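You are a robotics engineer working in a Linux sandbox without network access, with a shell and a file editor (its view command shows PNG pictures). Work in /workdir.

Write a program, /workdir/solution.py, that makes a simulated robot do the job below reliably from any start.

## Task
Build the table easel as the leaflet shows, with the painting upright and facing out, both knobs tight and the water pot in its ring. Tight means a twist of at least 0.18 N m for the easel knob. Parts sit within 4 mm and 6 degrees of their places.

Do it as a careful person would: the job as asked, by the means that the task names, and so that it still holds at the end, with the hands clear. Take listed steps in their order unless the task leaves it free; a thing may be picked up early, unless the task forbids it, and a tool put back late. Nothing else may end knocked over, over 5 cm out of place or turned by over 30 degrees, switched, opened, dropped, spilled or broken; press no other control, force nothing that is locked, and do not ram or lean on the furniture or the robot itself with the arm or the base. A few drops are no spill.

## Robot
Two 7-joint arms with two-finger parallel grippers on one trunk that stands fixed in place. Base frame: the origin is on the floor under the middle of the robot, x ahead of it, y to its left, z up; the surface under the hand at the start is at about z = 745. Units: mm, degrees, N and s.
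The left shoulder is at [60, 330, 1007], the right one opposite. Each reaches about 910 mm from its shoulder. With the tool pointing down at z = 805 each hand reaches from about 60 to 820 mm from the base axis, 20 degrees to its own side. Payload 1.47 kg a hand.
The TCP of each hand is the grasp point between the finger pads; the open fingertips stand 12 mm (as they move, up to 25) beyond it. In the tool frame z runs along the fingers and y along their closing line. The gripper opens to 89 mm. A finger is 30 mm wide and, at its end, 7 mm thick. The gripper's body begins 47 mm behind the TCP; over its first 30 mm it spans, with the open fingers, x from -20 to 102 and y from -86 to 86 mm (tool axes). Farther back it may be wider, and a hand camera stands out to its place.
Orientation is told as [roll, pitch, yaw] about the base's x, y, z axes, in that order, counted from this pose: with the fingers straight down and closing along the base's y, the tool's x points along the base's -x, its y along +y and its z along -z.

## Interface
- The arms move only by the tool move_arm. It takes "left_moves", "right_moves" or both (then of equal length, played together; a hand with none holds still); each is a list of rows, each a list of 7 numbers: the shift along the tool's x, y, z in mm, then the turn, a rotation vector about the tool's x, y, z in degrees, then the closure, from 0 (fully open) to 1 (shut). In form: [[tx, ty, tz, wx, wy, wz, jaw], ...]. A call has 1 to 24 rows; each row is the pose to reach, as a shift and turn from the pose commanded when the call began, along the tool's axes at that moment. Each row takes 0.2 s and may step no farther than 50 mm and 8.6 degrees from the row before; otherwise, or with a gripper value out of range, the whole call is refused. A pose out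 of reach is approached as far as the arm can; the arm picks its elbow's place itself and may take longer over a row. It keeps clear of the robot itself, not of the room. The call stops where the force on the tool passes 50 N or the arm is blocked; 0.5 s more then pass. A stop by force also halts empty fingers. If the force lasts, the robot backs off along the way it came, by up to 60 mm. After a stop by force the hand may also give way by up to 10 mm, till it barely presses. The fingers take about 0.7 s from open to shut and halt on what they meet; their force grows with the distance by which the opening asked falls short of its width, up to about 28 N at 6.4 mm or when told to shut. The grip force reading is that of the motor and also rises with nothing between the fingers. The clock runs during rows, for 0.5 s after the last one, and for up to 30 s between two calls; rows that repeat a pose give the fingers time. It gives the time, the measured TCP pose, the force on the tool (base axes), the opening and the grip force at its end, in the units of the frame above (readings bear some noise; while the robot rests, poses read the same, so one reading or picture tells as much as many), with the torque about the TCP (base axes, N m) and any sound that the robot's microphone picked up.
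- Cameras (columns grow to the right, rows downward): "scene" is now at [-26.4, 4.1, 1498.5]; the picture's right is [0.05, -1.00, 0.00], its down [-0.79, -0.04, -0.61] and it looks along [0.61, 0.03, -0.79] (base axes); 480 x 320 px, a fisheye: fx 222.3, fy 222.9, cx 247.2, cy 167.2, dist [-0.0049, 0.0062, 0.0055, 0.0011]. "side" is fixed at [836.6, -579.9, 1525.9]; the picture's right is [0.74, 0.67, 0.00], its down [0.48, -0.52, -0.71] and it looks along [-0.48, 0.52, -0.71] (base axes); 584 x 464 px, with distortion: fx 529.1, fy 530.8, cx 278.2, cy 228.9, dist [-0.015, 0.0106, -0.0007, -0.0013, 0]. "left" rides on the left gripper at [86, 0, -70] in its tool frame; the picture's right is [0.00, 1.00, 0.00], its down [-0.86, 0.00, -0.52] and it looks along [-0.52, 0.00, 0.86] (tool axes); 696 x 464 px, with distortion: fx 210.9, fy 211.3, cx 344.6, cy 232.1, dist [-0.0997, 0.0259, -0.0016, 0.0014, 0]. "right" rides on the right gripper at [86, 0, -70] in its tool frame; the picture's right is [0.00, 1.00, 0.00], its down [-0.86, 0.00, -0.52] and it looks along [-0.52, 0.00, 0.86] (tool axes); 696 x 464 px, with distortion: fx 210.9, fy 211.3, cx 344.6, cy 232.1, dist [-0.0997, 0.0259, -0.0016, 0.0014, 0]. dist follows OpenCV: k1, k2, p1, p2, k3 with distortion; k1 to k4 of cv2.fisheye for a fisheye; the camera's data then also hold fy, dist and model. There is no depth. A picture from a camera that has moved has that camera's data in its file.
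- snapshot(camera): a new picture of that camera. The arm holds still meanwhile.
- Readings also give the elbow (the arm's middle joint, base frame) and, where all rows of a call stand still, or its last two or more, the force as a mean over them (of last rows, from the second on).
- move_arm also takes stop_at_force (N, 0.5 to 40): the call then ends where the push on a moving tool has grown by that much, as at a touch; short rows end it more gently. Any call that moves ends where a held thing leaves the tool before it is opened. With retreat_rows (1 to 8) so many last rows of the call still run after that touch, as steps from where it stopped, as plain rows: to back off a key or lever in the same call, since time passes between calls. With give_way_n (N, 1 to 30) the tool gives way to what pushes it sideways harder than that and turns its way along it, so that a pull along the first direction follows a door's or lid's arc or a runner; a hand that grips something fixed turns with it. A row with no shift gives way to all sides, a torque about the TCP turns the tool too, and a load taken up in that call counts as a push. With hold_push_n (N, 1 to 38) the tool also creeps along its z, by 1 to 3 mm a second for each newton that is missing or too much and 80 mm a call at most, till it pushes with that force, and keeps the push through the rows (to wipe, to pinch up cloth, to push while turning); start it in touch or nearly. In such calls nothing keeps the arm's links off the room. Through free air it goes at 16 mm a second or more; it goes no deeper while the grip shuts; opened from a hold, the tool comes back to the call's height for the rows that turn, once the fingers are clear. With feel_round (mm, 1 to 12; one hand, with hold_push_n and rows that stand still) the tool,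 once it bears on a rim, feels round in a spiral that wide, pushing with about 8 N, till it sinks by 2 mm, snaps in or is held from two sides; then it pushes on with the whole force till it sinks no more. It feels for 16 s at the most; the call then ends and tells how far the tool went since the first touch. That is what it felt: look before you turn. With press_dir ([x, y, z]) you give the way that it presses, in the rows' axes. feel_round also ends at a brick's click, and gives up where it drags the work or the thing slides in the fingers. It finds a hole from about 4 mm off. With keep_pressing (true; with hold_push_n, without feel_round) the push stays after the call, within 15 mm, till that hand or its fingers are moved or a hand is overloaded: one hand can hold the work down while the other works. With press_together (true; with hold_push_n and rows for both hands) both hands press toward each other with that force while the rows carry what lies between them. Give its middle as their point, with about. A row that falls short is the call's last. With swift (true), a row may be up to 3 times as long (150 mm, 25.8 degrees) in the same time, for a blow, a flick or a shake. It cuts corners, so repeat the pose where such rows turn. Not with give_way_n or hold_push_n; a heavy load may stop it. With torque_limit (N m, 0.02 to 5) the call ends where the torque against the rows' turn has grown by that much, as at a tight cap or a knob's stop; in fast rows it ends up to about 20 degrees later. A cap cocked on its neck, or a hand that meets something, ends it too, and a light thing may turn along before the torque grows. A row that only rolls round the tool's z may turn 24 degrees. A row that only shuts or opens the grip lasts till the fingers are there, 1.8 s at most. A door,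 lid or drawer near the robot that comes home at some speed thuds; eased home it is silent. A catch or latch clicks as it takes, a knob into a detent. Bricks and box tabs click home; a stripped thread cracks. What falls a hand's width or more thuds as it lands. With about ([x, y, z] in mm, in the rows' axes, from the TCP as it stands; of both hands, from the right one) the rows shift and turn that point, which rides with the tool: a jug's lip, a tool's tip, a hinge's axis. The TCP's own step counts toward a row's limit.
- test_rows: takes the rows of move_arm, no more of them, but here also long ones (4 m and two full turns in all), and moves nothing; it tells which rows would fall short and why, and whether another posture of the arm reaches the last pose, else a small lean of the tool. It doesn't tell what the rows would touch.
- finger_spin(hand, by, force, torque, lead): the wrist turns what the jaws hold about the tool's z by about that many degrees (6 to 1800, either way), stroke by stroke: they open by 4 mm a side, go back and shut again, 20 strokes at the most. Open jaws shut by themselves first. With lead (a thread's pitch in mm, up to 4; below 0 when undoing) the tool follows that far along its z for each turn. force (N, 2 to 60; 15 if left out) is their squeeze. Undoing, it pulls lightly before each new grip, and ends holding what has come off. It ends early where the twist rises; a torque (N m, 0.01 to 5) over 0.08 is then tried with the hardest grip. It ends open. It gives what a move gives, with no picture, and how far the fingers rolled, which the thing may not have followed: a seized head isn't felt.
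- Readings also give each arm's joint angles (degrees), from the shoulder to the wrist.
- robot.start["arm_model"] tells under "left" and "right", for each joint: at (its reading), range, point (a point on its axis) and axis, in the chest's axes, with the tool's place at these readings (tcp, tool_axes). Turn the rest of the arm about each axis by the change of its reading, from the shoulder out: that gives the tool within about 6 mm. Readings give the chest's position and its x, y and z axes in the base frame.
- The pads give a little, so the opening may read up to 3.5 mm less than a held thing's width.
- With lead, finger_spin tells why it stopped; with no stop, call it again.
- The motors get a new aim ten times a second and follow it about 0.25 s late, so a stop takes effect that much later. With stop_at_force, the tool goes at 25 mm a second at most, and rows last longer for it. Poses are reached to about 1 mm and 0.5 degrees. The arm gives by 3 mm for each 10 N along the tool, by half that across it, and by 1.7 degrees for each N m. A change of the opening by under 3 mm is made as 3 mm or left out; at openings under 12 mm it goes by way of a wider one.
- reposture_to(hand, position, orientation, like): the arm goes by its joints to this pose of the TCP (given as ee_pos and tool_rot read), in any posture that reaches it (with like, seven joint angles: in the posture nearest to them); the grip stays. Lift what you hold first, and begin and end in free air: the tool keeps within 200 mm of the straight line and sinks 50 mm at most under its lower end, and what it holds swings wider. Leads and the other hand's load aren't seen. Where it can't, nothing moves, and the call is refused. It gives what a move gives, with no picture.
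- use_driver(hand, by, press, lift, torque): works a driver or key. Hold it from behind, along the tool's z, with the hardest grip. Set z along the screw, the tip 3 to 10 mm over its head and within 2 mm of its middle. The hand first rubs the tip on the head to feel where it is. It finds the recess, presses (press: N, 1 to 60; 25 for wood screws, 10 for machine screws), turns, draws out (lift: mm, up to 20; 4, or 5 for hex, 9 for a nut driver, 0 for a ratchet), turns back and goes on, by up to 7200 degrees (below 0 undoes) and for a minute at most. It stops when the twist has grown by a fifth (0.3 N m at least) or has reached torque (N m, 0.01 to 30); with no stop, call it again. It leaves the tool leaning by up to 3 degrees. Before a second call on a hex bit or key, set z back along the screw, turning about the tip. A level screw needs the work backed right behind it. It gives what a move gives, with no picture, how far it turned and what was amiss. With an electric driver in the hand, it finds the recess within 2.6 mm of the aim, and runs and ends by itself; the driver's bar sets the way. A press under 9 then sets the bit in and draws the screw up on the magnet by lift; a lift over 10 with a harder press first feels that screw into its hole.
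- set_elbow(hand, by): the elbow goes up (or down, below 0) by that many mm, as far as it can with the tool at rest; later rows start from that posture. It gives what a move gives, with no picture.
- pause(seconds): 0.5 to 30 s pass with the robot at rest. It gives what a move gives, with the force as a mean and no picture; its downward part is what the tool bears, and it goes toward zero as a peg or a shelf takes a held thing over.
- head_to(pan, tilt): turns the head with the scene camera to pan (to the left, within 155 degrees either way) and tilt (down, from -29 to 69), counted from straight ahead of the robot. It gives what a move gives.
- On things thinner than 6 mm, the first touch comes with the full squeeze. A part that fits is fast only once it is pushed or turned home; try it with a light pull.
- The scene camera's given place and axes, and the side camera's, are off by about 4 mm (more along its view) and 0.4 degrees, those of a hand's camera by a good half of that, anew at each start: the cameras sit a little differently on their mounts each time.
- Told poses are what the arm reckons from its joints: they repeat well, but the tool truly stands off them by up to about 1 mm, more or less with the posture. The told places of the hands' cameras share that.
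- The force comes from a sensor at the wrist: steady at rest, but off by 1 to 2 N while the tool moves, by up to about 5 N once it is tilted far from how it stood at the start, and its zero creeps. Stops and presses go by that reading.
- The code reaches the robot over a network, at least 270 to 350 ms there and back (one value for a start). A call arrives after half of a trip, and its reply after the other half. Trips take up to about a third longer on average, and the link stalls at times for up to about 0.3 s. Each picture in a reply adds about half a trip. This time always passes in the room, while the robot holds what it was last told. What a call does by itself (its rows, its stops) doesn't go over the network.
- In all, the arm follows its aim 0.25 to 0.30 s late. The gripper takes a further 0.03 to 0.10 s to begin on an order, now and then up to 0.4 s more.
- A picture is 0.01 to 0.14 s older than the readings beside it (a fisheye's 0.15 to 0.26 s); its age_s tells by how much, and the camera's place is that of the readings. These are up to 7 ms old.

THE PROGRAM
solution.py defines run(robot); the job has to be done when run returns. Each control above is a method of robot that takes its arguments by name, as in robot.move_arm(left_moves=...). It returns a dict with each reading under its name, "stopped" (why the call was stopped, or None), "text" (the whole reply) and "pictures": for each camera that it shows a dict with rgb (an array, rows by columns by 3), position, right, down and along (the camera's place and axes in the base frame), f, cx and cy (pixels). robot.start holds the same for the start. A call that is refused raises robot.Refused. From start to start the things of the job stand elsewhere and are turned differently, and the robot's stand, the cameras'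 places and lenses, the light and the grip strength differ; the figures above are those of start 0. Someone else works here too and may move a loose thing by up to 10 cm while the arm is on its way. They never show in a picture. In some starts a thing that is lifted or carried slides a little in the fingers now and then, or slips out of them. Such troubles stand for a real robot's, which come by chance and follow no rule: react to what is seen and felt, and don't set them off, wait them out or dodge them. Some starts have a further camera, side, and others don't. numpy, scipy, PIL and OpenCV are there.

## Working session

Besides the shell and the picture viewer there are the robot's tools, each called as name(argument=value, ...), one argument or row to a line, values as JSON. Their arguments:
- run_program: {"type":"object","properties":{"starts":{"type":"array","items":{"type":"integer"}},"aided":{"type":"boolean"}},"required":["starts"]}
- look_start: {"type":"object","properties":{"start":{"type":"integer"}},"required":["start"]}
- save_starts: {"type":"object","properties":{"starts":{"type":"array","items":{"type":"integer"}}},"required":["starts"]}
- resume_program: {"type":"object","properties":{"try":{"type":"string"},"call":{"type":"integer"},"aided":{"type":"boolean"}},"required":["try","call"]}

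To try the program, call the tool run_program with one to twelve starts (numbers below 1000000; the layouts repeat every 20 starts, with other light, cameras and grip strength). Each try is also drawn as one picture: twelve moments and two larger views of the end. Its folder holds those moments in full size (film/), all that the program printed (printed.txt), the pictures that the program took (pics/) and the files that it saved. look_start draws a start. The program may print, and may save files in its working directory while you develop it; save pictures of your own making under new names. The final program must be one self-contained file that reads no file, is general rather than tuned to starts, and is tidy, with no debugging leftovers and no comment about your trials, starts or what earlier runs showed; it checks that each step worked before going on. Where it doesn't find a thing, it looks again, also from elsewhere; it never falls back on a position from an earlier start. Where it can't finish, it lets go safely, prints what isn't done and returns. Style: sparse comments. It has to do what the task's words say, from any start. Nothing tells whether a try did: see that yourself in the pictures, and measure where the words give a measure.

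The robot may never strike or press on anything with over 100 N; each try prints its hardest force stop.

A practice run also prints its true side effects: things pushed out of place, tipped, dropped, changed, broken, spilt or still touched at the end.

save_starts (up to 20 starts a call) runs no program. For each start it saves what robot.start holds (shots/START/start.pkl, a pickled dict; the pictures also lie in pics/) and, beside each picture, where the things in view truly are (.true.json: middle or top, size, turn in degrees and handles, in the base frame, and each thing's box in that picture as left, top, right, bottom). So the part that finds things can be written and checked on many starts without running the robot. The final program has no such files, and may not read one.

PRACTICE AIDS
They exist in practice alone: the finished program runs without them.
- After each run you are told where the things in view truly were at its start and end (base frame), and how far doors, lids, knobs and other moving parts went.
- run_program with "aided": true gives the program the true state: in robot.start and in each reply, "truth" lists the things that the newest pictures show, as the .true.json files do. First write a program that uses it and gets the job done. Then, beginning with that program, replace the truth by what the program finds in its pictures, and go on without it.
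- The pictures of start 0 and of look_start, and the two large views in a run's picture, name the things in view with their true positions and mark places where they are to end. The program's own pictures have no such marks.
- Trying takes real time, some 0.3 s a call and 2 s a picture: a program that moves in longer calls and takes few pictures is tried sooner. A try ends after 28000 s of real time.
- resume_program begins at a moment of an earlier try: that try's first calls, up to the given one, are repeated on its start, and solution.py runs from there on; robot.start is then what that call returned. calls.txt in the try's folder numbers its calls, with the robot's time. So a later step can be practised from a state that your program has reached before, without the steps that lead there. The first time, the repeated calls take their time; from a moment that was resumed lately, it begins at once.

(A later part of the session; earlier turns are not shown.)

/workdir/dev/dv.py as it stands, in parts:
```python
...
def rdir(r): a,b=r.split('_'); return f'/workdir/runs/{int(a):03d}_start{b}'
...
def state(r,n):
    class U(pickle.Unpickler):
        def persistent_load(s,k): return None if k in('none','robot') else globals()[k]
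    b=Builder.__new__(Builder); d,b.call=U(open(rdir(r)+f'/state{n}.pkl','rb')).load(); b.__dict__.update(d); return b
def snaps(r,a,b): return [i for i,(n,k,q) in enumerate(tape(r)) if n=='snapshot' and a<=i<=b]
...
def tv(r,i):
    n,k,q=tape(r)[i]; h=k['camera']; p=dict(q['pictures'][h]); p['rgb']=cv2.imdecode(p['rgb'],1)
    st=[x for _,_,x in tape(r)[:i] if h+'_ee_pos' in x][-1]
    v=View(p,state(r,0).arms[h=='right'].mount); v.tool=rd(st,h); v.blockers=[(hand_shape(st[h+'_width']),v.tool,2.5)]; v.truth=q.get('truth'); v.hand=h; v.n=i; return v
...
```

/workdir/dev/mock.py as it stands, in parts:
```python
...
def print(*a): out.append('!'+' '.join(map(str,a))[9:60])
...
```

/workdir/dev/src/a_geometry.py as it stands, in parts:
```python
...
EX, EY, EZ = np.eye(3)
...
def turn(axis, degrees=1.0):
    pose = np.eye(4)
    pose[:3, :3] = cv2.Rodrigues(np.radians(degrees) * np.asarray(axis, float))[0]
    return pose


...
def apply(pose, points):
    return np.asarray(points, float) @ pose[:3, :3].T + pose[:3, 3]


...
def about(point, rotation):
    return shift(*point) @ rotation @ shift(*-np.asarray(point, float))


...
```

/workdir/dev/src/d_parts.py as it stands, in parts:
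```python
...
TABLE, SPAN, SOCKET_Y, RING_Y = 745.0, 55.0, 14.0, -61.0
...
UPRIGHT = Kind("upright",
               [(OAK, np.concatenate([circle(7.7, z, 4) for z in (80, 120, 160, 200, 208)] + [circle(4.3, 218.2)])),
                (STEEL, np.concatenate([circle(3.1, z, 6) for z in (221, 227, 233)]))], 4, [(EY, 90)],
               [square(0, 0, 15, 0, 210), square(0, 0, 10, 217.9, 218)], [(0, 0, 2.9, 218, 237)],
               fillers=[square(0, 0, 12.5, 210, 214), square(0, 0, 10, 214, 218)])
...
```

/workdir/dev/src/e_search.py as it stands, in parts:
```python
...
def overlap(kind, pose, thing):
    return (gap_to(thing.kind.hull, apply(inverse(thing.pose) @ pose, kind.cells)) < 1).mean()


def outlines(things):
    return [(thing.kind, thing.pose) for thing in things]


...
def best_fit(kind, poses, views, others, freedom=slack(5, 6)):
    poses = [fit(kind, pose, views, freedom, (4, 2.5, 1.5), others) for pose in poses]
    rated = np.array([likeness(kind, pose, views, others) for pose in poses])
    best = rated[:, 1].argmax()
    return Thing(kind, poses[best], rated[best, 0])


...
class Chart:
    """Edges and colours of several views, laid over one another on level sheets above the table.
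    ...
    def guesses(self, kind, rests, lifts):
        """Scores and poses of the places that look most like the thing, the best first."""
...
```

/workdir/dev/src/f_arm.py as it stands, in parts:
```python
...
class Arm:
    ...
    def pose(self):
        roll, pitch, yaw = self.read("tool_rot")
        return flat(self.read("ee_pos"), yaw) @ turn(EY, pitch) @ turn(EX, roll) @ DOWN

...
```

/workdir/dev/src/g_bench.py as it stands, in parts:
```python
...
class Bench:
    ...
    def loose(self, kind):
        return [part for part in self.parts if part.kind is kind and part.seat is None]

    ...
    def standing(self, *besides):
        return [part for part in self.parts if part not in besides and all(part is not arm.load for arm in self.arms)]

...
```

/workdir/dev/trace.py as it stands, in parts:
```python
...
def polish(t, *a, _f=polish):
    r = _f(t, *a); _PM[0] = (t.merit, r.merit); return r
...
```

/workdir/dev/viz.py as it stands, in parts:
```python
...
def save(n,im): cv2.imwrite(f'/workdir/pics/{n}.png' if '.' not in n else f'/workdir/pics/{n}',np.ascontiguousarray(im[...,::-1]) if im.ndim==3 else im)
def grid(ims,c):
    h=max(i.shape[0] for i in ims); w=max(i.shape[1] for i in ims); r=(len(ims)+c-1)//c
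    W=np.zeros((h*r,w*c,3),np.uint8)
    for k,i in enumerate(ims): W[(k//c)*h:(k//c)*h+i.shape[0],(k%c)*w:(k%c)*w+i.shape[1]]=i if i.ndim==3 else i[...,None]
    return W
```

```bash
cd /workdir/dev/src; cat i_steps.py; cat ../trace.py; cat ../mk.sh; cat ../dv.py; cat ../ed.py; cat ../../lg
```

```text
# ---------------------------------------------------------------- the leaflet's steps

TRIES, TIGHT, STROKE = 9, 0.18, 155.0


class Step:
    """A part's seat on the base and its way there. It may slide down the last of the way by itself."""

    def __init__(self, kind, place, method, *corners, slide=0.0):
        self.kind, self.seat, self.method, self.slide = kind, shift(*place), method, slide
        corners = np.array((corners or ((0, 0, STUD_TIP + 22 - place[2]),)) + ((0, 0, 0),), float)
        self.way = np.concatenate([np.linspace(a, b, int(length(b - a) / 12) + 2) for a, b in zip(corners, corners[1:])])
        self.over_studs = corners[0, 2] + place[2] > STUD_TIP
        self.part, self.misses = None, 0


def persist(action, *arguments):
    """Repeats an action till it tells that it is done."""
    reason = "the part could not be taken as needed"
    for _ in range(TRIES):
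        try:
            if action(*arguments):
                return
        except Mishap as mishap:
            reason = str(mishap)
            print(f"Held up: {reason}.")
    raise Defeat(reason)


class Builder(Handler):
    def steps(self):
        uprights = [upright.middle for upright in self.loose(UPRIGHT)]
        sides = sorted(SIDES, key=lambda s: -sum(length(apply(self.base.pose, s * SPAN * EX) - p) for p in uprights))
        return ([Step(UPRIGHT, (s * SPAN, SOCKET_Y, 6), self.stand_in_socket, (0, 0, 45)) for s in sides]
                + [Step(RISER, (s * SPAN, SOCKET_Y, 28), self.thread, slide=175) for s in sides]
                + [Step(LEDGE, (0, SOCKET_Y, 50), self.thread, slide=150),
                   Step(PAINTING, (0, SOCKET_Y - 22, 62), self.stand_in_groove, (0, -45, 30), (0, 0, 22)),
                   Step(CLAMP, (0, SOCKET_Y, 173), self.thread),
                   Step(RAIL, (0, SOCKET_Y, 222), self.thread)]
                + [Step(KNOB, (s * SPAN, SOCKET_Y, 232), self.screw_on) for s in sides]
                + [Step(POT, (0, RING_Y, 6), self.set_in_ring, (0, 0, 45))])

    def build(self):
        persist(self.survey)
        for step in self.steps():
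            persist(self.attempt, step)

    def attempt(self, step):
        if not any(arm.load for arm in self.arms):
            part = step.part or self.pick_out(step)
            felt_home, step.part, step.misses = step.part, None, 0
            views = self.inspect(part, step)
            if felt_home and self.accept(part, step):
                return True
            self.fetch(part, step, views)
        return any(self.deliver(arm, step) for arm in self.arms if arm.load)

    def pick_out(self, step):
        lost = [kind for kind in (BASE, step.kind) if not any(part.merit for part in self.loose(kind))]
        if lost:
            self.take_stock(Chart(self.overview(), *AREA, TABLE), lost, fallen=True)
            self.move_base(self.base.pose)
        if not self.loose(step.kind):
            raise Mishap(f"no {step.kind.name} is to be seen")
        home = (self.base.pose @ step.seat)[:3, 3]
        return min(self.loose(step.kind), key=lambda part: (not part.merit, length(part.middle - home)))

    def deliver(self, arm, step):
        part, width = arm.load, arm.read("width")
        costs, heights = self.place_costs(arm, part, Grasp(inverse(arm.hold), width, width, 0), step)
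        ill_held = abs(width - GRASPS[part.kind][0].width) > 4 or step.misses >= 2 and part.kind is not PAINTING
        if costs.min() >= 100 or ill_held:
            self.lay_ready(arm)
            return False
        seat, height = step.seat @ part.kind.alike[costs.argmin()], heights[costs.argmin()]
        ready = self.base.pose @ shift(*step.way[0]) @ seat
        views = []
        if step.over_studs:
            offsets = (-40, 55), (-40, -55), (20, 60), (20, -60), (-90, 50), (-90, -50), (70, 60), (70, -60)
            views = self.look_from(arm, [ready @ inverse(arm.hold) @ shift(*offset) for offset in offsets], 2)
        self.travel(arm, ready @ inverse(arm.hold))
        views.append(arm.look())
        if not self.check_base(arm, views):
            raise Mishap("the base has moved")
        if abs(arm.read("width") - width) > 3:
            raise Mishap(f"the {part.kind.name} has slid in the fingers")
        if step.over_studs:
            self.check_studs(views)
        top = arm.aim[2, 3] + 30 * (not step.over_studs)
        try:
            step.misses += 1
            step.method(arm, raised(self.base.pose @ seat, height))
            arm.load, step.part = None, part
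        finally:
            if not arm.load:
                arm.grip(width + 12)
            arm.go(raised(arm.aim, top - arm.aim[2, 3]), step=15)
        part.pose = self.base.pose @ seat
        return self.confirm(arm, part, step)

    def confirm(self, arm, part, step):
        """Looks from above and from the front whether the part has stayed on its seat."""
        views, arm.opening = [arm.look()], OPEN
        views += self.look_from(arm, [shift(*self.base.pose[:3, 1] * y) @ arm.aim for y in (-110, -70, 90)], 1)
        self.check_base(arm, views)
        others = outlines(self.standing(part))
        seen = best_fit(part.kind, [self.base.pose @ step.seat], views, others, slack(1.5, 1.5))
        rival = polish(seen, views, others)
        seen = rival if rival.merit > 1.25 * seen.merit else seen
        part.settle(seen.pose)
        if seen.merit < LIKELY or not self.accept(part, step):
            raise Mishap(f"the {part.kind.name} is not seen on its seat")
        return True

    def accept(self, part, step):
        """Counts the part as built in if it is on its seat. Only the painting is free to sit beside it."""
        error = inverse(self.base.pose @ step.seat) @ part.pose
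        offset = (apply(error, part.kind.middle) - part.kind.middle) / (3 if part.kind is PAINTING else 7, 6, 6)
        if np.abs(offset).max() < 1 and tilt_of(error) < 4.5 + 150 / part.kind.radius:
            part.seat = step.seat
            self.move_base(self.base.pose)
        return part.seat is not None

    @staticmethod
    def enter(arm, mouth, depth, scatter):
        """Lowers the load through a narrow mouth; where it bears on the rim, lifts it and tries beside."""
        clear = 10
        for offset in np.r_[np.zeros((1, 3)), circle(scatter, 0, 6)[[0, 3, 1, 4, 2, 5]]]:
            aimed = mouth @ shift(*offset)
            arm.put(raised(aimed, clear + 3), raised(aimed, clear))
            left = arm.feel(raised(aimed, -depth))
            if left < 2:
                return
            clear = max(left - depth, 0) + 3
            arm.go(raised(arm.aim, 5))
        raise Mishap(f"the {arm.load.kind.name} does not go in")

    @staticmethod
    def press_home(arm, home, force=4.0):
        """Lowers the load till it bears. That also tells how deep it sits in the fingers."""
        if (arm.pose @ arm.hold - home)[2, 3] > 20:
            arm.feel(raised(home, 10), 6, 5)
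        above = arm.feel(raised(home, -18), force) - 18
        if not -16 < above < 9:
            raise Mishap(f"the {arm.load.kind.name} does not come to rest on its seat")
        arm.hold = inverse(arm.pose) @ raised(arm.pose @ arm.hold, -above)

    def stand_in_socket(self, arm, home):
        """Dips a corner of the foot into the socket, draws it into the socket's corner and rights the upright."""
        mouth = raised(home, 22)

        def leaning(corner, lean, out, up):
            outward = mouth[:3, :3] @ unit(corner)
            return shift(*out * outward + up * EZ) @ about(apply(mouth, corner), turn(np.cross(EZ, outward), lean)) @ mouth

        corners = circle(10.6, 0)[1::2]
        tools = [leaning(corner, 9, 0, 0) @ inverse(arm.hold) for corner in corners]
        corner = corners[self.awkwardness(arm, tools, hand_balls(15)).argmin()]
        at = functools.partial(leaning, corner)
        for inside_by in (3.5, 6.5, 5):
            arm.put(at(9, -inside_by, 18), at(9, -inside_by, 12))
            arm.feel(at(9, -inside_by, -6), 2)
            up = apply(arm.aim @ arm.hold, corner)[2] - mouth[2, 3]
            arm.put(at(9, 0, up), *[at(lean, 2.5, up) for lean in (9, 6, 3, 1, 0)])
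            if arm.feel(at(0, 1, up - 6), 3) < 2:
                return self.press_home(arm, raised(home, up + 2))
            arm.go(raised(arm.aim, 12))
        raise Mishap("the upright does not go into its socket")

    def over_tips(self, kind, home):
        """The pose in which the part's holes meet the tips of the studs, as they lean."""
        tips = np.array([apply(inverse(home) @ upright.pose, [0, 0, 237.5]) for upright in self.built_in(UPRIGHT)])
        if kind.radius < SPAN:
            return home @ shift(*tips[length(tips).argmin()])
        return home @ flat(tips.mean(0) - 5 * (kind is CLAMP) * EZ, wrap(heading(tips[1] - tips[0]), 180))

    def thread(self, arm, home):
        kind = arm.load.kind
        self.enter(arm, self.over_tips(kind, home), 8, 1.5 if kind is RAIL else 4)
        if kind in (CLAMP, RAIL):
            self.press_home(arm, home)
        elif arm.feel(home, 6, 5) > 4:
            raise Mishap(f"the {kind.name} sticks on the upright")

    def stand_in_groove(self, arm, home):
        arm.put(raised(home, 24), step=12)
        self.enter(arm, raised(home, 12), 8, 2)
        self.press_home(arm, home)

    def set_in_ring(self, arm, home):
        self.enter(arm, raised(home, 14), 7, 1.6)
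        self.press_home(arm, home, 3)

    def screw_on(self, arm, home):
        """Feels the rail's height with the knob, sets the knob on its stud and turns it, stroke by stroke."""
        knob, on_rail = arm.load, placed(home, apply(self.built_in(RAIL)[0].pose, [0, 0, 10]))
        arm.put(raised(on_rail, 32), raised(on_rail, 12))
        self.press_home(arm, on_rail, 2.5)
        arm.put(raised(on_rail, 25))
        self.enter(arm, self.over_tips(KNOB, home), 5, 1.5)
        foot = (arm.pose @ arm.hold)[:3, 3]
        start = flat(foot, arm.bearing(foot) + 260) @ GRASPS[KNOB][0].pose
        wanted = TIGHT + 0.045
        for stroke in range(26):
            arm.grip(42)
            back = -80 - arm.roll
            arm.spin(np.clip(back + wrap(turn_vector(inverse(arm.aim) @ start)[2] - back), -170, 170), 22)
            arm.go(start @ shift(z=min(1 + stroke * STROKE / 360, 6)))
            rest = arm.read("moment")[2]
            arm.grip(0)
            if arm.read("width") < 22:
                knob.merit = 0
                raise Mishap("the knob is no longer on its stud")
            if arm.spin(STROKE, 22, 1.0, torque_limit=0.1):
                if self.tighten(arm, rest) > wanted:
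                    return
                wanted = TIGHT + 0.005
        raise Defeat("the knob does not get tight")

    @staticmethod
    def tighten(arm, rest):
        """Turns on by small steps, over which the fingers may slip. Tells the greatest twist that was felt."""
        twists = [arm.read("moment")[2] - rest]
        while max(twists) < TIGHT + 0.065 and len(twists) < 12 and arm.roll < 150:
            arm.spin(4.5, 2)
            twists.append(arm.read("moment")[2] - rest)
        return max(twists)

    def withdraw(self):
        """Sets down what is still held and takes both hands away."""
        for arm in sorted(self.arms, key=lambda arm: -distance(arm.aim, arm.aside)):
            with contextlib.suppress(Mishap):
                if arm.load:
                    self.lay_ready(arm)
            with contextlib.suppress(Mishap):
                if arm.load:
                    height = arm.aim[2, 3] - TABLE
                    arm.go(raised(arm.aim, -height), step=4, stop_at_force=3)
                    arm.let_go(arm.read("width") + 12, placed(arm.aim, [*arm.aim[:2, 3], TABLE + height]))
            try:
                self.park(arm)
            except Mishap:
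                arm.go(raised(arm.aim, max(OVERHEAD - arm.aim[2, 3], 1)), step=5, stop_at_force=4)


def run(robot):
    cv2.setNumThreads(1)
    builder = Builder(robot)
    try:
        builder.build()
        print("The easel is built.")
    except (Defeat, Mishap) as trouble:
        missing = [kind.name for kind in list(KIT)[1:] for _ in range(KIT[kind] - len(builder.built_in(kind)))]
        print(f"Stopped, as {trouble}. Not in place: {', '.join(missing)}.")
    builder.withdraw()


# ======== dev harness
import pickle, time, os, traceback, builtins
np.set_printoptions(suppress=True, linewidth=220, precision=1)
_T0 = time.time(); _LOG = None; _N = [0, 0.0]
def L(*a):
    global _LOG
    if _LOG is None: _LOG = open(globals().get('LOGFILE', 'log.txt'), 'w')
    builtins.print(f'[{_N[0]} {_N[1]:.0f}s]', *a, file=_LOG, flush=True)
def print(*a):
    L('!!', *a); builtins.print(_N[0], str(a[0]).replace('Held up: ', '')[:110])
def P(T): return '%s y%.1f t%.1f' % (T[:3, 3], yaw_of(T), tilt_of(T))
def D(a, b):
    d = inverse(a) @ b; return '%s%s' % (d[:3, 3], turn_vector(d))
NAMES = {'base': 'base', 'upright': 'upright', 'riser': 'block', 'ledge': 'ledge', 'painting': 'painting', 'clamp bar': 'bar', 'head rail': 'rail', 'knob': 'knob', 'water pot': 'pot', 'board': 'board'}
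_TRUTH = []
def TR(t):
    c = [u for u in _TRUTH if u['name'].endswith(NAMES[t.kind.name])]
    if not c: return ''
    u = min(c, key=lambda u: length(t.middle - u['centre']))
    return 'TRUE d%s y%s t%s' % (t.middle - u['centre'], u['yaw'], u['tilt'])
def TH(t): return '%s %s y%.1f t%.1f m%.2f %s' % (t.kind.name, t.middle, yaw_of(t.pose), tilt_of(t.pose), t.merit, TR(t))
class Spy:
    def __init__(s, robot):
        s.r, s.start, s.Refused = robot, robot.start, robot.Refused
        s.f = open(globals().get('TAPE', 'tape.pkl'), 'wb'); s.keep('start', {}, robot.start)
    def keep(s, name, kw, r):
        q = dict(r); q['pictures'] = {k: {**p, 'rgb': cv2.imencode('.png', p['rgb'])[1]} for k, p in (r.get('pictures') or {}).items() if k in HANDS}
        pickle.dump((name, kw, q), s.f); s.f.flush()
    def __getattr__(s, name):
        def call(**kw):
            _N[0] += 1
            if _N[1] > globals().get('MAXT', 1500) or time.time() - _T0 > globals().get('MAXR', 3000): builtins.print('GUARD'); raise KeyboardInterrupt
            r = getattr(s.r, name)(**kw); _N[1] = r.get('t', _N[1]); s.keep(name, kw, r)
            if r.get('truth') and name == 'snapshot': _TRUTH[:] = r['truth']
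            if name not in ('snapshot', 'test_rows'):
                h = kw.get('hand') or ('left' if 'left_moves' in kw else 'right'); rows = kw.get(h + '_moves', ())
                st = r['stopped'] or ''
                L('  ', h[0], name[:4], len(rows), {k[:6]: v for k, v in kw.items() if 'moves' not in k} or '', np.array(r[h + '_ee_pos']), np.array(r[h + '_tool_rot']), 'F', np.array(r[h + '_wrist_force']), 'Mz', r[h + '_moment'][2], 'w', r[h + '_width'], 'J', np.array(r[h + '_joint angles'][4:]).astype(int), 'TOUCH' if 'as much as was asked' in st else st[:200])
            return r
        return call
def spy(cls, name, before=None, after=None):
    f = getattr(cls, name)
    def g(*a, **k):
        b = before(*a, **k) if before else None
        try: r = f(*a, **k)
        except Mishap:
            if name == 'locate': after(None, b, *a, **k)
            raise
        if after: after(r, b, *a, **k)
        return r
    setattr(cls, name, g)
def _look(v, b, arm, view, hand):
    L('HELD', 'SLID ' + D(b, arm.hold) if b is not arm.hold else '', '%.2f/%.2f' % (agreement(arm.load.kind, view.pose @ arm.sighting[0], [view], hand)[0], arm.sighting[1]), TR(arm.load))
spy(Arm, 'follow_load', lambda arm, *a: arm.hold, _look)
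spy(Bench, 'take_stock', None, lambda r, b, s, chart, kinds, **k: [L('STOCK', TH(t)) for kind in kinds for t in s.loose(kind)])
def _acc(s, part, step):
    e = inverse(s.base.pose @ step.seat) @ part.pose; L('ACCEPT?', apply(e, part.kind.middle) - part.kind.middle, 't%.1f' % tilt_of(e), 'merits %.2f %.2f' % _PM[0], TR(part))
_PM = [(0, 0)]
def polish(t, *a, _f=polish):
    r = _f(t, *a); _PM[0] = (t.merit, r.merit); return r
spy(Builder, 'accept', _acc)
spy(Bench, 'calibrate', None, lambda r, b, s, arm: L('CALIB', arm.hand, D(np.eye(4), arm.mount[0]), TH(s.base)))
spy(Bench, 'locate', lambda s, arm, t, *a: t.middle, lambda r, b, s, arm, t, *a: L('LOCATE', t.middle - b, TH(t)))
spy(Bench, 'check_base', lambda s, *a: s.base.pose, lambda r, b, s, arm, views: L('BASE', r, D(b, s.base.pose), '%.2f %d' % agreement(BASE, s.base.pose, views, outlines(s.standing(s.base))), TR(s.base)))
spy(Bench, 'check_studs', None, lambda r, b, s, views: L('STUDS', *[apply(u.seat, [0, 0, 237.5])[:2] for u in s.built_in(UPRIGHT)], *['%.2f %d' % agreement(STUD, u.pose, views, outlines(s.standing(u))) for u in s.built_in(UPRIGHT)]))
spy(Handler, 'plan', None, lambda r, b, s, t, step: L('PLAN %.1f' % r[0], r[1].hand, 'g%.1f' % r[2].cost, lean_and_yaw(t.pose @ r[3] @ r[2].pose), r[4]))
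KINDS = {k: v for k, v in globals().items() if isinstance(v, Kind)}
class _Pk(pickle.Pickler):
    def persistent_id(s, o):
        if isinstance(o, Spy): return 'robot'
        if isinstance(o, Kind): return [k for k, v in KINDS.items() if v is o][0]
        if isinstance(o, View): return 'none'
        if isinstance(o, type) and o in (Arm, Thing, Obstacle, Step): return o.__name__
_STEP = [0]
def _do(s, step):
    L('=== STEP', _STEP[0], step.kind.name, step.seat[:3, 3], 'cpu %.0f' % time.process_time())
    with open(f'state{_STEP[0]}.pkl', 'wb') as f: _Pk(f).dump((s.__dict__, _N[0]))
    _STEP[0] += 1
    if _STEP[0] > globals().get('STOP', 99): raise KeyboardInterrupt
def persist(action, *a, _f=persist):
    if a:
        s, step = action.__self__, a[0]
        if any(distance(p.seat, step.seat) < 8 for p in s.built_in(step.kind)): return
        _do(s, step)
    elif 'RESUME' in globals(): return
    _f(action, *a)
    if a: L('DONE', *[TH(t) for t in s.built_in(step.kind)])
def restore(robot, f):
    class U(pickle.Unpickler):
        def persistent_load(s, k): return robot if k == 'robot' else None if k == 'none' else globals()[k]
    b = Builder.__new__(Builder); d, _N[0] = U(open(f, 'rb')).load(); b.__dict__.update(d); return b
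_run = run
def run(robot):
    robot = Spy(robot); cv2.setNumThreads(1)
    try:
        if 'RESUME' in globals():
            b = restore(robot, f'/workdir/runs/{RESUME[0]}/state{RESUME[1]}.pkl'); _STEP[0] = RESUME[1]
            Builder.__init__ = lambda s, robot: s.__dict__.update(b.__dict__)
        _run(robot)
    except KeyboardInterrupt: pass
    except Exception as e:
        L(traceback.format_exc()); builtins.print('EXC', repr(e)[:150])
    L('END cpu %.0f' % time.process_time(), __import__('resource').getrusage(0).ru_maxrss // 1000, 'MB'); builtins.print('steps', _STEP[0])
#!/bin/bash
# mk.sh            -> final;   mk.sh 'STOP=3' -> with harness and extra line(s)
cd /workdir/dev; if [ -n "$1" ]; then (cat src/*.py trace.py; echo "$1") > ../solution.py; else cat src/*.py > ../solution.py; fi; python3 -m py_compile ../solution.py
import glob,sys,pickle,time
sys.path.insert(0,'/workdir/dev')
from viz import load,save,grid,rect,loadpic
for _f in sorted(glob.glob('/workdir/dev/src/*.py')): exec(compile(open(_f).read(),_f,'exec'))
np.set_printoptions(suppress=True,linewidth=200,precision=2)
def draw(view,items,s=3,pad=25,found=True,others=(),gamma=1):
    px=np.concatenate([view.project(apply(p,sh.points)) for sh,p in items])
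    lo=np.maximum(px.min(0)-pad,0).astype(int); hi=np.minimum(px.max(0)+pad,view.rgb.shape[1::-1]).astype(int)
    if (hi-lo<5).any(): return np.zeros((10,10,3),np.uint8)
    if s>20: s=s/max(hi-lo)
    im=cv2.resize(view.rgb[lo[1]:hi[1],lo[0]:hi[0]],None,fx=s,fy=s,interpolation=cv2.INTER_CUBIC)
    im=(255*(im/255.)**gamma).astype(np.uint8)
    f=lambda q: tuple(np.round(((q-lo+.5)*s-.5)*16).astype(int))
    for sh,p in items:
        e=Edges(view,sh,p,2.5,others)
        for q,m,st in zip(view.project(apply(p,e.points)),e.found,e.strength):
            if found and st>.3: cv2.line(im,f(q),f(m),(255,0,0),1,cv2.LINE_AA,4)
            cv2.circle(im,f(q),12,(0,255,0) if st>.3 else (0,120,255),-1,cv2.LINE_AA,4)
    return im
def lines(shape,vp,reach=3,minw=6):
    """per model edge: least-squares offset from (view,pose) pairs"""
    G={}
    for v,P in vp:
        e=Edges(v,shape,P,reach); miss,w,g=e.misses(P); g=g@P[:3,:3]
        for p,m,gg,st,wt in zip(e.points,miss,g,e.strength,e.weights):
            i=np.argmin(length(shape.points-p))
            if length(shape.points[i]-p)>1e-6: continue
            t=shape.tangents[i]; ax=np.argmax(abs(t))
            if abs(t[ax])<.99999: continue
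            G.setdefault((ax,*[round(float(p[k]),1) if k!=ax else None for k in range(3)]),[]).append((*gg,m,st*wt))
    for k,r in sorted(G.items(),key=lambda a:str(a[0])):
        r=np.array(r); w=r[:,4].copy()
        if w.sum()<minw: continue
        for _ in range(8):
            A=r[:,:3]; d=np.linalg.solve(A.T@(w[:,None]*A)+np.eye(3)*.05,A.T@(w*r[:,3])); res=r[:,3]-A@d; w=r[:,4]/(1+(res/.4)**2)
        print('xyz'[k[0]],[None if a is None else a for a in k[1:]],'->',[None if a is None else round(float(a+b),1) for a,b in zip(k[1:],d)],'n',int(w.sum()),'res',round(float(np.median(abs(res))),2))
if 'hand_shape' not in globals(): exec(open('/workdir/dev/ex.py').read().split('import pickle')[0])
def rd(st,h):
    T=np.eye(4); T[:3,:3]=Rotation.from_euler('xyz',st[h+'_tool_rot'],degrees=True).as_matrix(); return placed(T@DOWN,st[h+'_ee_pos'])
def lv(f,mount=None,h=None):
    p=load(f); h=h or p['hand']; v=View(p,mount or [p.get('mount',np.eye(4))]); v.hand=h; st=p['state']; v.tool=rd(st,h); v.state=st; v.truth=p.get('truth'); v.aim=p.get('aim')
    v.blockers=[(hand_shape(st[h+'_width']),v.tool,2.5)]; return v
def tpose(truth,name,shape,i=0):
    t=sorted([t for t in truth if t['name']==name],key=lambda t:t['centre'][1])[i]
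    return flat(t['centre'],t['yaw'])@shift(*-shape.middle)
cv2.setNumThreads(1)
def rdir(r): a,b=r.split('_'); return f'/workdir/runs/{int(a):03d}_start{b}'
@functools.cache
def tape(r,upto=1500):
    f=open(rdir(r)+'/tape.pkl','rb'); o=[]
    while len(o)<=upto:
        try: o.append(pickle.load(f))
        except Exception: break
    return o
def state(r,n):
    class U(pickle.Unpickler):
        def persistent_load(s,k): return None if k in('none','robot') else globals()[k]
    b=Builder.__new__(Builder); d,b.call=U(open(rdir(r)+f'/state{n}.pkl','rb')).load(); b.__dict__.update(d); return b
def snaps(r,a,b): return [i for i,(n,k,q) in enumerate(tape(r)) if n=='snapshot' and a<=i<=b]
def stepsnaps(r,n):
    import os
    return snaps(r,state(r,n).call+1,state(r,n+1).call if os.path.exists(rdir(r)+f'/state{n+1}.pkl') else 9999)
def tv(r,i):
    n,k,q=tape(r)[i]; h=k['camera']; p=dict(q['pictures'][h]); p['rgb']=cv2.imdecode(p['rgb'],1)
    st=[x for _,_,x in tape(r)[:i] if h+'_ee_pos' in x][-1]
    v=View(p,state(r,0).arms[h=='right'].mount); v.tool=rd(st,h); v.blockers=[(hand_shape(st[h+'_width']),v.tool,2.5)]; v.truth=q.get('truth'); v.hand=h; v.n=i; return v
def near(truth,name,kind,point):
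    t=min([t for t in truth if t['name'].endswith(name)],key=lambda t:length(np.array(t['centre'])-point))
    return flat(t['centre'],t['yaw'])@shift(*-kind.middle)
def crop(v,point,r=30,s=4):
    c=v.project(np.array(point,float)); M=np.array([[s,0,-(c[0]-r)*s],[0,s,-(c[1]-r)*s]]); return cv2.warpAffine(v.rgb,M,(int(2*r*s),int(2*r*s)),flags=cv2.INTER_CUBIC)
def ed(f,*pairs):
    f='/workdir/dev/'+(f if '.' in f else __import__('glob').glob(f'/workdir/dev/src/{f}_*.py')[0][13:]); s=open(f).read()
    for a,b in zip(pairs[::2],pairs[1::2]):
        if isinstance(a,tuple):
            i=s.index(a[0]); j=s.index(a[1],i+1) if a[1] else len(s); s=s[:i]+b+s[j:]
        else:
            assert s.count(a)==1,(s.count(a),a); s=s.replace(a,b)
    open(f,'w').write(s)
#!/usr/bin/env python3
# lg RUN from to [m]  : compact log between calls; m = leave out plain moves
import sys,re,glob
r,s=sys.argv[1].split('_'); a,b=int(sys.argv[2]),int(sys.argv[3]); o=sys.argv[4] if len(sys.argv)>4 else ''
for l in open(f'/workdir/runs/{int(r):03d}_start{s}/log.txt'):
    m=re.match(r'\[(\d+) \d+s\]\s*(.*)',l)
    if not m: continue
    n,t=int(m[1]),m[2]
    if n>b: break
    if n<a or ('m' in o and ' move ' in t and ('{' not in t or 'M' in o)): continue
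    t=re.sub(r'\[\s+','[',t); t=re.sub(r'\s+\]',']',t); t=re.sub(r'\s+',' ',t); t=re.sub(r'\.0?(?=[ \]])','',t)
    t=t.replace(' move','').replace("{'stop_a': ",'{').replace("{'torque': ",'{T').replace('-0 ','0 ')
    if 'j' not in o: t=re.sub(r' J \[.*?\]','',t)
    if 'f' not in o: t=re.sub(r' F \[.*?\] Mz \S+','',t)
    print(n,t[:190])
```

```bash
cd /workdir; ls runs | tail -12; ./lg 18_25 0 100 m | head -70
```

```text
015_start3
015_start8
016_start20
016_start22
016_start23
016_start25
016_start27
016_start31
016_start36
016_start39
017_start20
018_start25
63 === STEP 1 upright [-55 14 6] cpu 0
63 PLAN 0 left g0 [0.7 0.1 0 92.2] True
67 LOCATE [1.9 -6.5 7.7] upright [624.8 239.7 872.7] y-0.2 t0.1 m0.56 TRUE d[-0.2 -0.3 0.7] y-90 t0
67 PLAN 0 left g0 [-0.1 -0.1 0 89.8] True
71 l 11 {5} [624.3 240.1 958.9] [-0.1 0.1 90] w 41.6 
75 !! Held up: the upright slipped out of the fingers.
75 PLAN 0 right g0 [0.2 0.2 0 174.3] True
80 LOCATE [-4.1 -96 12.5] upright [541.1 -115.4 884.1] y64.6 t1 m0.29 TRUE d[6.1 14.6 14.1] y-6 t0
80 PLAN 0 right g0 [-0.7 0.8 0 -115.4] True
84 r 11 {5} [541.8 -114 971.4] [-0.1 -0.3 -116.8] w 40.8 
89 HELD SLID [58.5 1 -10.2][0.5 -11.4 -0.2] 0.81/0.59 TRUE d[0 1.6 -0.4] y-5 t13
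91 HELD 0.73/0.59 TRUE d[-0.7 1.7 -1.7] y-6 t12
93 HELD 0.67/0.59 TRUE d[0.3 3.6 -0.8] y-6 t14
93 LOCATE [0 0 0] base [525.9 -74.4 760.5] y-95.9 t0 m0.00 TRUE d[68.9 36.6 -10.5] y-96 t12
93 !! Held up: the base is no longer where it was.
95 HELD 0.65/0.59 TRUE d[0.1 3.1 -0.2] y-6 t2
97 HELD 0.58/0.59 TRUE d[0.3 2.5 -1.4] y-6 t13
99 HELD 0.65/0.59 TRUE d[0.6 0.5 0.6] y-6 t11
99 LOCATE [-69.7 -41 1.4] base [456.2 -115.4 761.9] y-95.6 t2.3 m0.70 TRUE d[0.2 -0.4 -0.1] y-96 t2
99 BASE False [48.6 -65 1.4][0.4 -2.3 0.4] 0.82 146 TRUE d[0.2 -0.4 -0.1] y-96 t2
99 !! Held up: the base hasd.
```

```bash
cd /workdir; ./lg 18_25 70 90 f | head -70; cd dev; cat > t.py <<'E'
from dv import *
r='18_25'
print(snaps(r,0,100))
E
python3 t.py
```

```text
70 l 1 [624.2 239.8 1014.1] [-0.1 0.1 90] F [0 0.1 0.2] Mz 0.01 w 41.6 
71 l 11 {5} [624.3 240.1 958.9] [-0.1 0.1 90] F [0.4 0.2 0] Mz 0.01 w 41.6 
72 l 1 [624.2 240 959.2] [-0.1 0.1 90] F [0.4 0.2 0] Mz 0.01 w 14.8 
74 l 4 [624 239.7 1004.7] [-0.1 0.1 90] F [0.1 0 -0.2] Mz 0 w 14.8 
75 l 8 [545.5 -19.6 1002.7] [0.2 -0.2 84.3] F [-0.2 0.2 0] Mz 0 w 0 stopped in row 8 (left hand): the held thing left the tool; the commanded pose is now the measured one
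75 !! Held up: the upright slipped out of the fingers.
75 PLAN 0 right g0 [0.2 0.2 0 174.3] True
76 l 18 [248.7 530.3 1059] [0 0 -179.9] F [0.1 0.5 0.3] Mz 0.01 w 0 
77 r 16 [539.3 -69.9 1037] [0.2 -0.1 174.2] F [-0.2 1 -0.2] Mz 0 w 88.9 
79 r 4 [519.6 32.8 1036.9] [0.2 -0.1 174.2] F [-0.2 1 -0.1] Mz 0 w 88.9 
80 LOCATE [-4.1 -96 12.5] upright [541.1 -115.4 884.1] y64.6 t1 m0.29 TRUE d[6.1 14.6 14.1] y-6 t0
80 PLAN 0 right g0 [-0.7 0.8 0 -115.4] True
81 r 16 [542.6 -113.8 1035.5] [-0.4 -0.8 -115.3] F [-0.4 0.6 0.2] Mz 0 w 40.8 
83 r 1 [541.5 -113.6 1026.3] [0 -0.3 -116.7] F [-0.5 0.2 0] Mz -0.01 w 40.8 
84 r 11 {5} [541.8 -114 971.4] [-0.1 -0.3 -116.8] F [0.1 0.6 -0.1] Mz 0 w 40.8 
85 r 1 [541.6 -113.7 971] [-0.1 -0.3 -116.6] F [0 1.1 -0.2] Mz 0.08 w 16.4 
87 r 18 [540.9 -114.2 1175.4] [-0.1 -0.3 -116.8] F [-0.5 0.5 -3.9] Mz 0.01 w 15.1 
88 r 6 [545.5 -20.7 1002.6] [0.1 -0.2 -96] F [-0.3 0.6 -3] Mz 0 w 14.8 
89 HELD SLID [58.5 1 -10.2][0.5 -11.4 -0.2] 0.81/0.59 TRUE d[0 1.6 -0.4] y-5 t13
90 r 9 [574.8 -79.2 1044.6] [0 0.2 -95.8] F [-0.6 0.8 -3.7] Mz -0.01 w 14.8 
[2, 4, 6, 10, 15, 17, 19, 23, 26, 28, 30, 32, 34, 36, 38, 46, 48]
```

```bash
cd /workdir/dev; ls ../runs/018_start25; cat > t.py <<'E'
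from dv import *
import shutil,os
r='18_25'
if not os.path.exists(rdir(r)+'/state0.pkl'): shutil.copy(rdir(r)+'/state1.pkl',rdir(r)+'/state0.pkl')
vs=[tv(r,i) for i in (15,17)]
print([ (t['name'],t['centre'],t['yaw'],t['tilt']) for t in vs[1].truth if 'upright' in t['name']])
save('ov',grid([v.rgb for v in vs],2))
E
python3 t.py
```

```text
calls.txt
film
film.png
log.txt
pics
printed.txt
solution.py
state1.pkl
state2.pkl
tape.pkl
[('easel upright', [520.0, -3.0, 781.0], 84.0, 80), ('easel upright', [535.0, -130.0, 870.0], -6.0, 0)]
```

View /workdir/pics/ov.png

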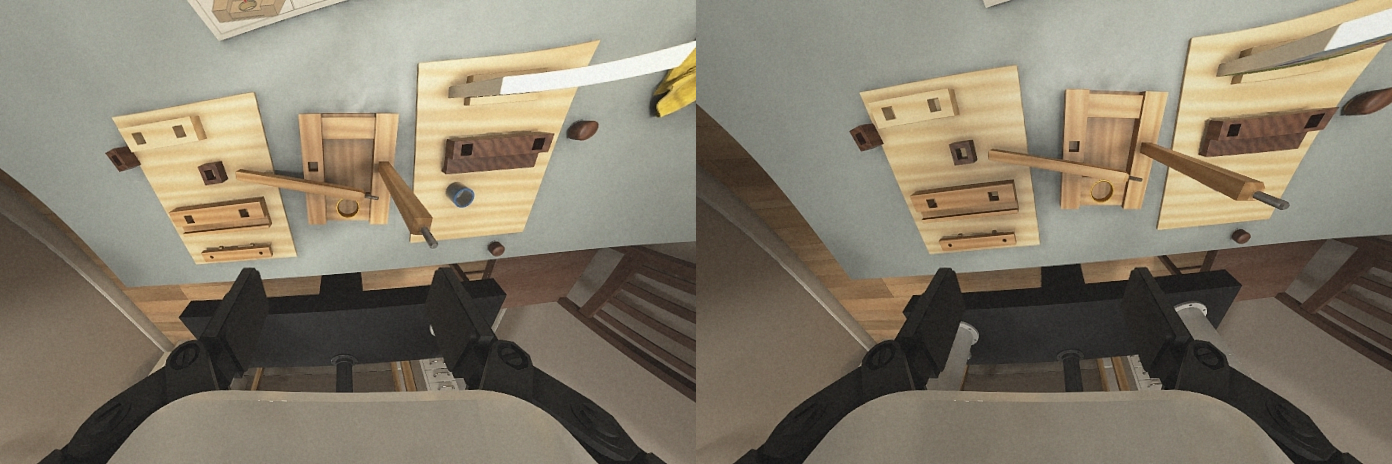

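```bash
cd /workdir/dev; cat > t.py <<'E'
from dv import *
r='18_25'
b=state(r,1)
vs=[tv(r,i) for i in (15,17)]
thing=b.loose(UPRIGHT)[0]
known=b.standing(thing)
kind=UPRIGHT
middle=np.array([545,-19,870.])
reach=130+kind.radius
t0=time.time()
chart=Chart(vs,middle[:2]-reach,middle[:2]+reach,TABLE); chart.top[:]=1
for lifts in ((0,8,16),(0,8,16,28,40)):
  print(lifts)
  for s,p in chart.guesses(kind,kind.rests,lifts)[:12]:
    ov=max(overlap(kind,p,t) for t in known)
    f=best_fit(kind,[p,about(apply(p,kind.middle),turn(EZ,180))@p],vs,outlines(known))
    g=polish(f,vs,outlines(known))
    print('%.2f'%s,apply(p,kind.middle),p[:3,2],'ov %.2f'%ov,'fit %.2f'%f.merit,'pol %.2f'%g.merit,g.middle,g.pose[:3,2])
print(time.time()-t0)
E
python3 t.py
```

```text
(0, 8, 16)
0.96 [ 533.03 -132.97  863.5 ] [0. 0. 1.] ov 0.96 fit 0.43 pol 0.38 [ 533.99 -130.11  869.14] [0. 0. 1.]
0.76 [548.03 -96.97 879.5 ] [0. 0. 1.] ov 0.00 fit 0.22 pol 0.26 [ 546.74 -102.24  866.08] [0. 0. 1.]
0.66 [521.03  17.03 760.5 ] [0.27 0.96 0.  ] ov 0.21 fit 0.40 pol 0.43 [525.66  17.68 778.79] [-0.21 -0.96  0.19]
0.65 [524.03  -9.97 768.5 ] [-0.17 -0.98  0.  ] ov 0.19 fit 0.17 pol 0.46 [520.81  -4.12 783.15] [-0.22 -0.96  0.18]
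0.65 [524.03  41.03 752.5 ] [0.27 0.96 0.  ] ov 0.26 fit 0.40 pol 0.41 [531.6   43.67 774.17] [-0.2  -0.96  0.21]
0.63 [470.03 122.03 768.5 ] [0.07 1.   0.  ] ov 0.58 fit 0.20 pol 0.27 [470.37 139.21 773.89] [-0.14 -0.99 -0.  ]
0.63 [ 521.03 -156.97  871.5 ] [0. 0. 1.] ov 0.00 fit 0.04 pol 0.03 [ 527.09 -147.81  872.06] [0.01 0.03 1.  ]
0.63 [608.03 -63.97 752.5 ] [-0.22 -0.97  0.  ] ov 0.63 fit 0.14 pol 0.24 [609.26 -67.86 748.52] [-0.1  -0.99  0.01]
0.63 [500.03 -57.97 752.5 ] [-0.46 -0.89  0.  ] ov 0.60 fit 0.20 pol 0.23 [496.26 -60.48 753.14] [0.42 0.9  0.13]
0.62 [476.03  47.03 879.5 ] [0. 0. 1.] ov 0.00 fit 0.09 pol 0.14 [475.63  49.47 878.43] [-0.06 -0.08  1.  ]
0.62 [ 596.03 -195.97  871.5 ] [0. 0. 1.] ov 0.00 fit 0.09 pol 0.10 [ 602.65 -187.83  884.62] [ 0.02 -0.03  1.  ]
0.61 [503.03 125.03 768.5 ] [-0.22  0.97  0.  ] ov 0.37 fit 0.17 pol 0.23 [510.15 111.95 774.89] [ 0.24 -0.97 -0.02]
(0, 8, 16, 28, 40)
0.96 [ 533.03 -132.97  863.5 ] [0. 0. 1.] ov 0.96 fit 0.43 pol 0.38 [ 533.99 -130.11  869.14] [0. 0. 1.]
0.79 [ 560.03 -114.97  903.5 ] [0. 0. 1.] ov 0.00 fit 0.16 pol 0.19 [ 559.47 -116.6   903.37] [0.01 0.02 1.  ]
0.70 [554.03 -87.97 903.5 ] [0. 0. 1.] ov 0.00 fit 0.11 pol 0.28 [ 547.58 -101.64  892.88] [-0. -0.  1.]
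0.68 [530.03  14.03 792.5 ] [0.27 0.96 0.  ] ov 0.00 fit 0.35 pol 0.42 [526.13  18.75 779.4 ] [ 0.22  0.96 -0.15]
0.67 [533.03 -12.97 792.5 ] [-0.17 -0.98  0.  ] ov 0.00 fit 0.19 pol 0.34 [533.9  -12.39 784.4 ] [-0.22 -0.96  0.16]
0.67 [497.03  47.03 903.5 ] [0. 0. 1.] ov 0.00 fit 0.05 pol 0.06 [483.    49.29 893.36] [-0.01 -0.    1.  ]
0.66 [ 611.03 -180.97  903.5 ] [0. 0. 1.] ov 0.00 fit 0.10 pol 0.16 [ 609.29 -171.1   920.02] [ 0.01 -0.07  1.  ]
0.65 [524.03  41.03 752.5 ] [0.27 0.96 0.  ] ov 0.26 fit 0.40 pol 0.41 [531.6   43.67 774.17] [-0.2  -0.96  0.21]
0.65 [509.03 -42.97 780.5 ] [-0.27 -0.96  0.  ] ov 0.00 fit 0.40 pol 0.41 [511.6  -40.15 786.38] [-0.25 -0.96  0.09]
0.63 [470.03 122.03 768.5 ] [0.07 1.   0.  ] ov 0.58 fit 0.20 pol 0.27 [470.37 139.21 773.89] [-0.14 -0.99 -0.  ]
0.63 [515.03 113.03 780.5 ] [-0.27  0.96  0.  ] ov 0.09 fit 0.17 pol 0.16 [511.04 113.69 767.19] [ 0.21 -0.98  0.02]
0.63 [ 521.03 -156.97  871.5 ] [0. 0. 1.] ov 0.00 fit 0.04 pol 0.03 [ 527.09 -147.81  872.06] [0.01 0.03 1.  ]
29.53811812400818
```

```bash
cd /workdir; for r in runs/015_* runs/016_*; do echo $r $(grep -c "=== STEP" $r/log.txt); grep -B2 "held thing left" $r/log.txt | cut -c1-150; done
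```

```text
runs/015_start1 10
runs/015_start16 1
runs/015_start3 8
runs/015_start8 9
runs/016_start20 11
runs/016_start22 9
runs/016_start23 10
runs/016_start25 2
runs/016_start27 11
[353 669s] HELD  0.55/0.55 TRUE d[-0.2  0.6 -0.3] y52.0 t0
[354 671s]    r move 4  [ 492.5 -422.7  819.7] [  0.1  -0.2 155.9] F [-0.4  0.6 -0.1] Mz 0.01 w 27.6 J [ 5 38  8] 
[355 674s]    r move 16  [ 491.2 -226.5  913.9] [ -0.1   0.2 139.5] F [-0.1  0.4 -0.1] Mz 0.01 w 0.0 J [ 0 53 54] stopped in row 7 (right hand): the h
runs/016_start31 11
runs/016_start36 11
runs/016_start39 9
```

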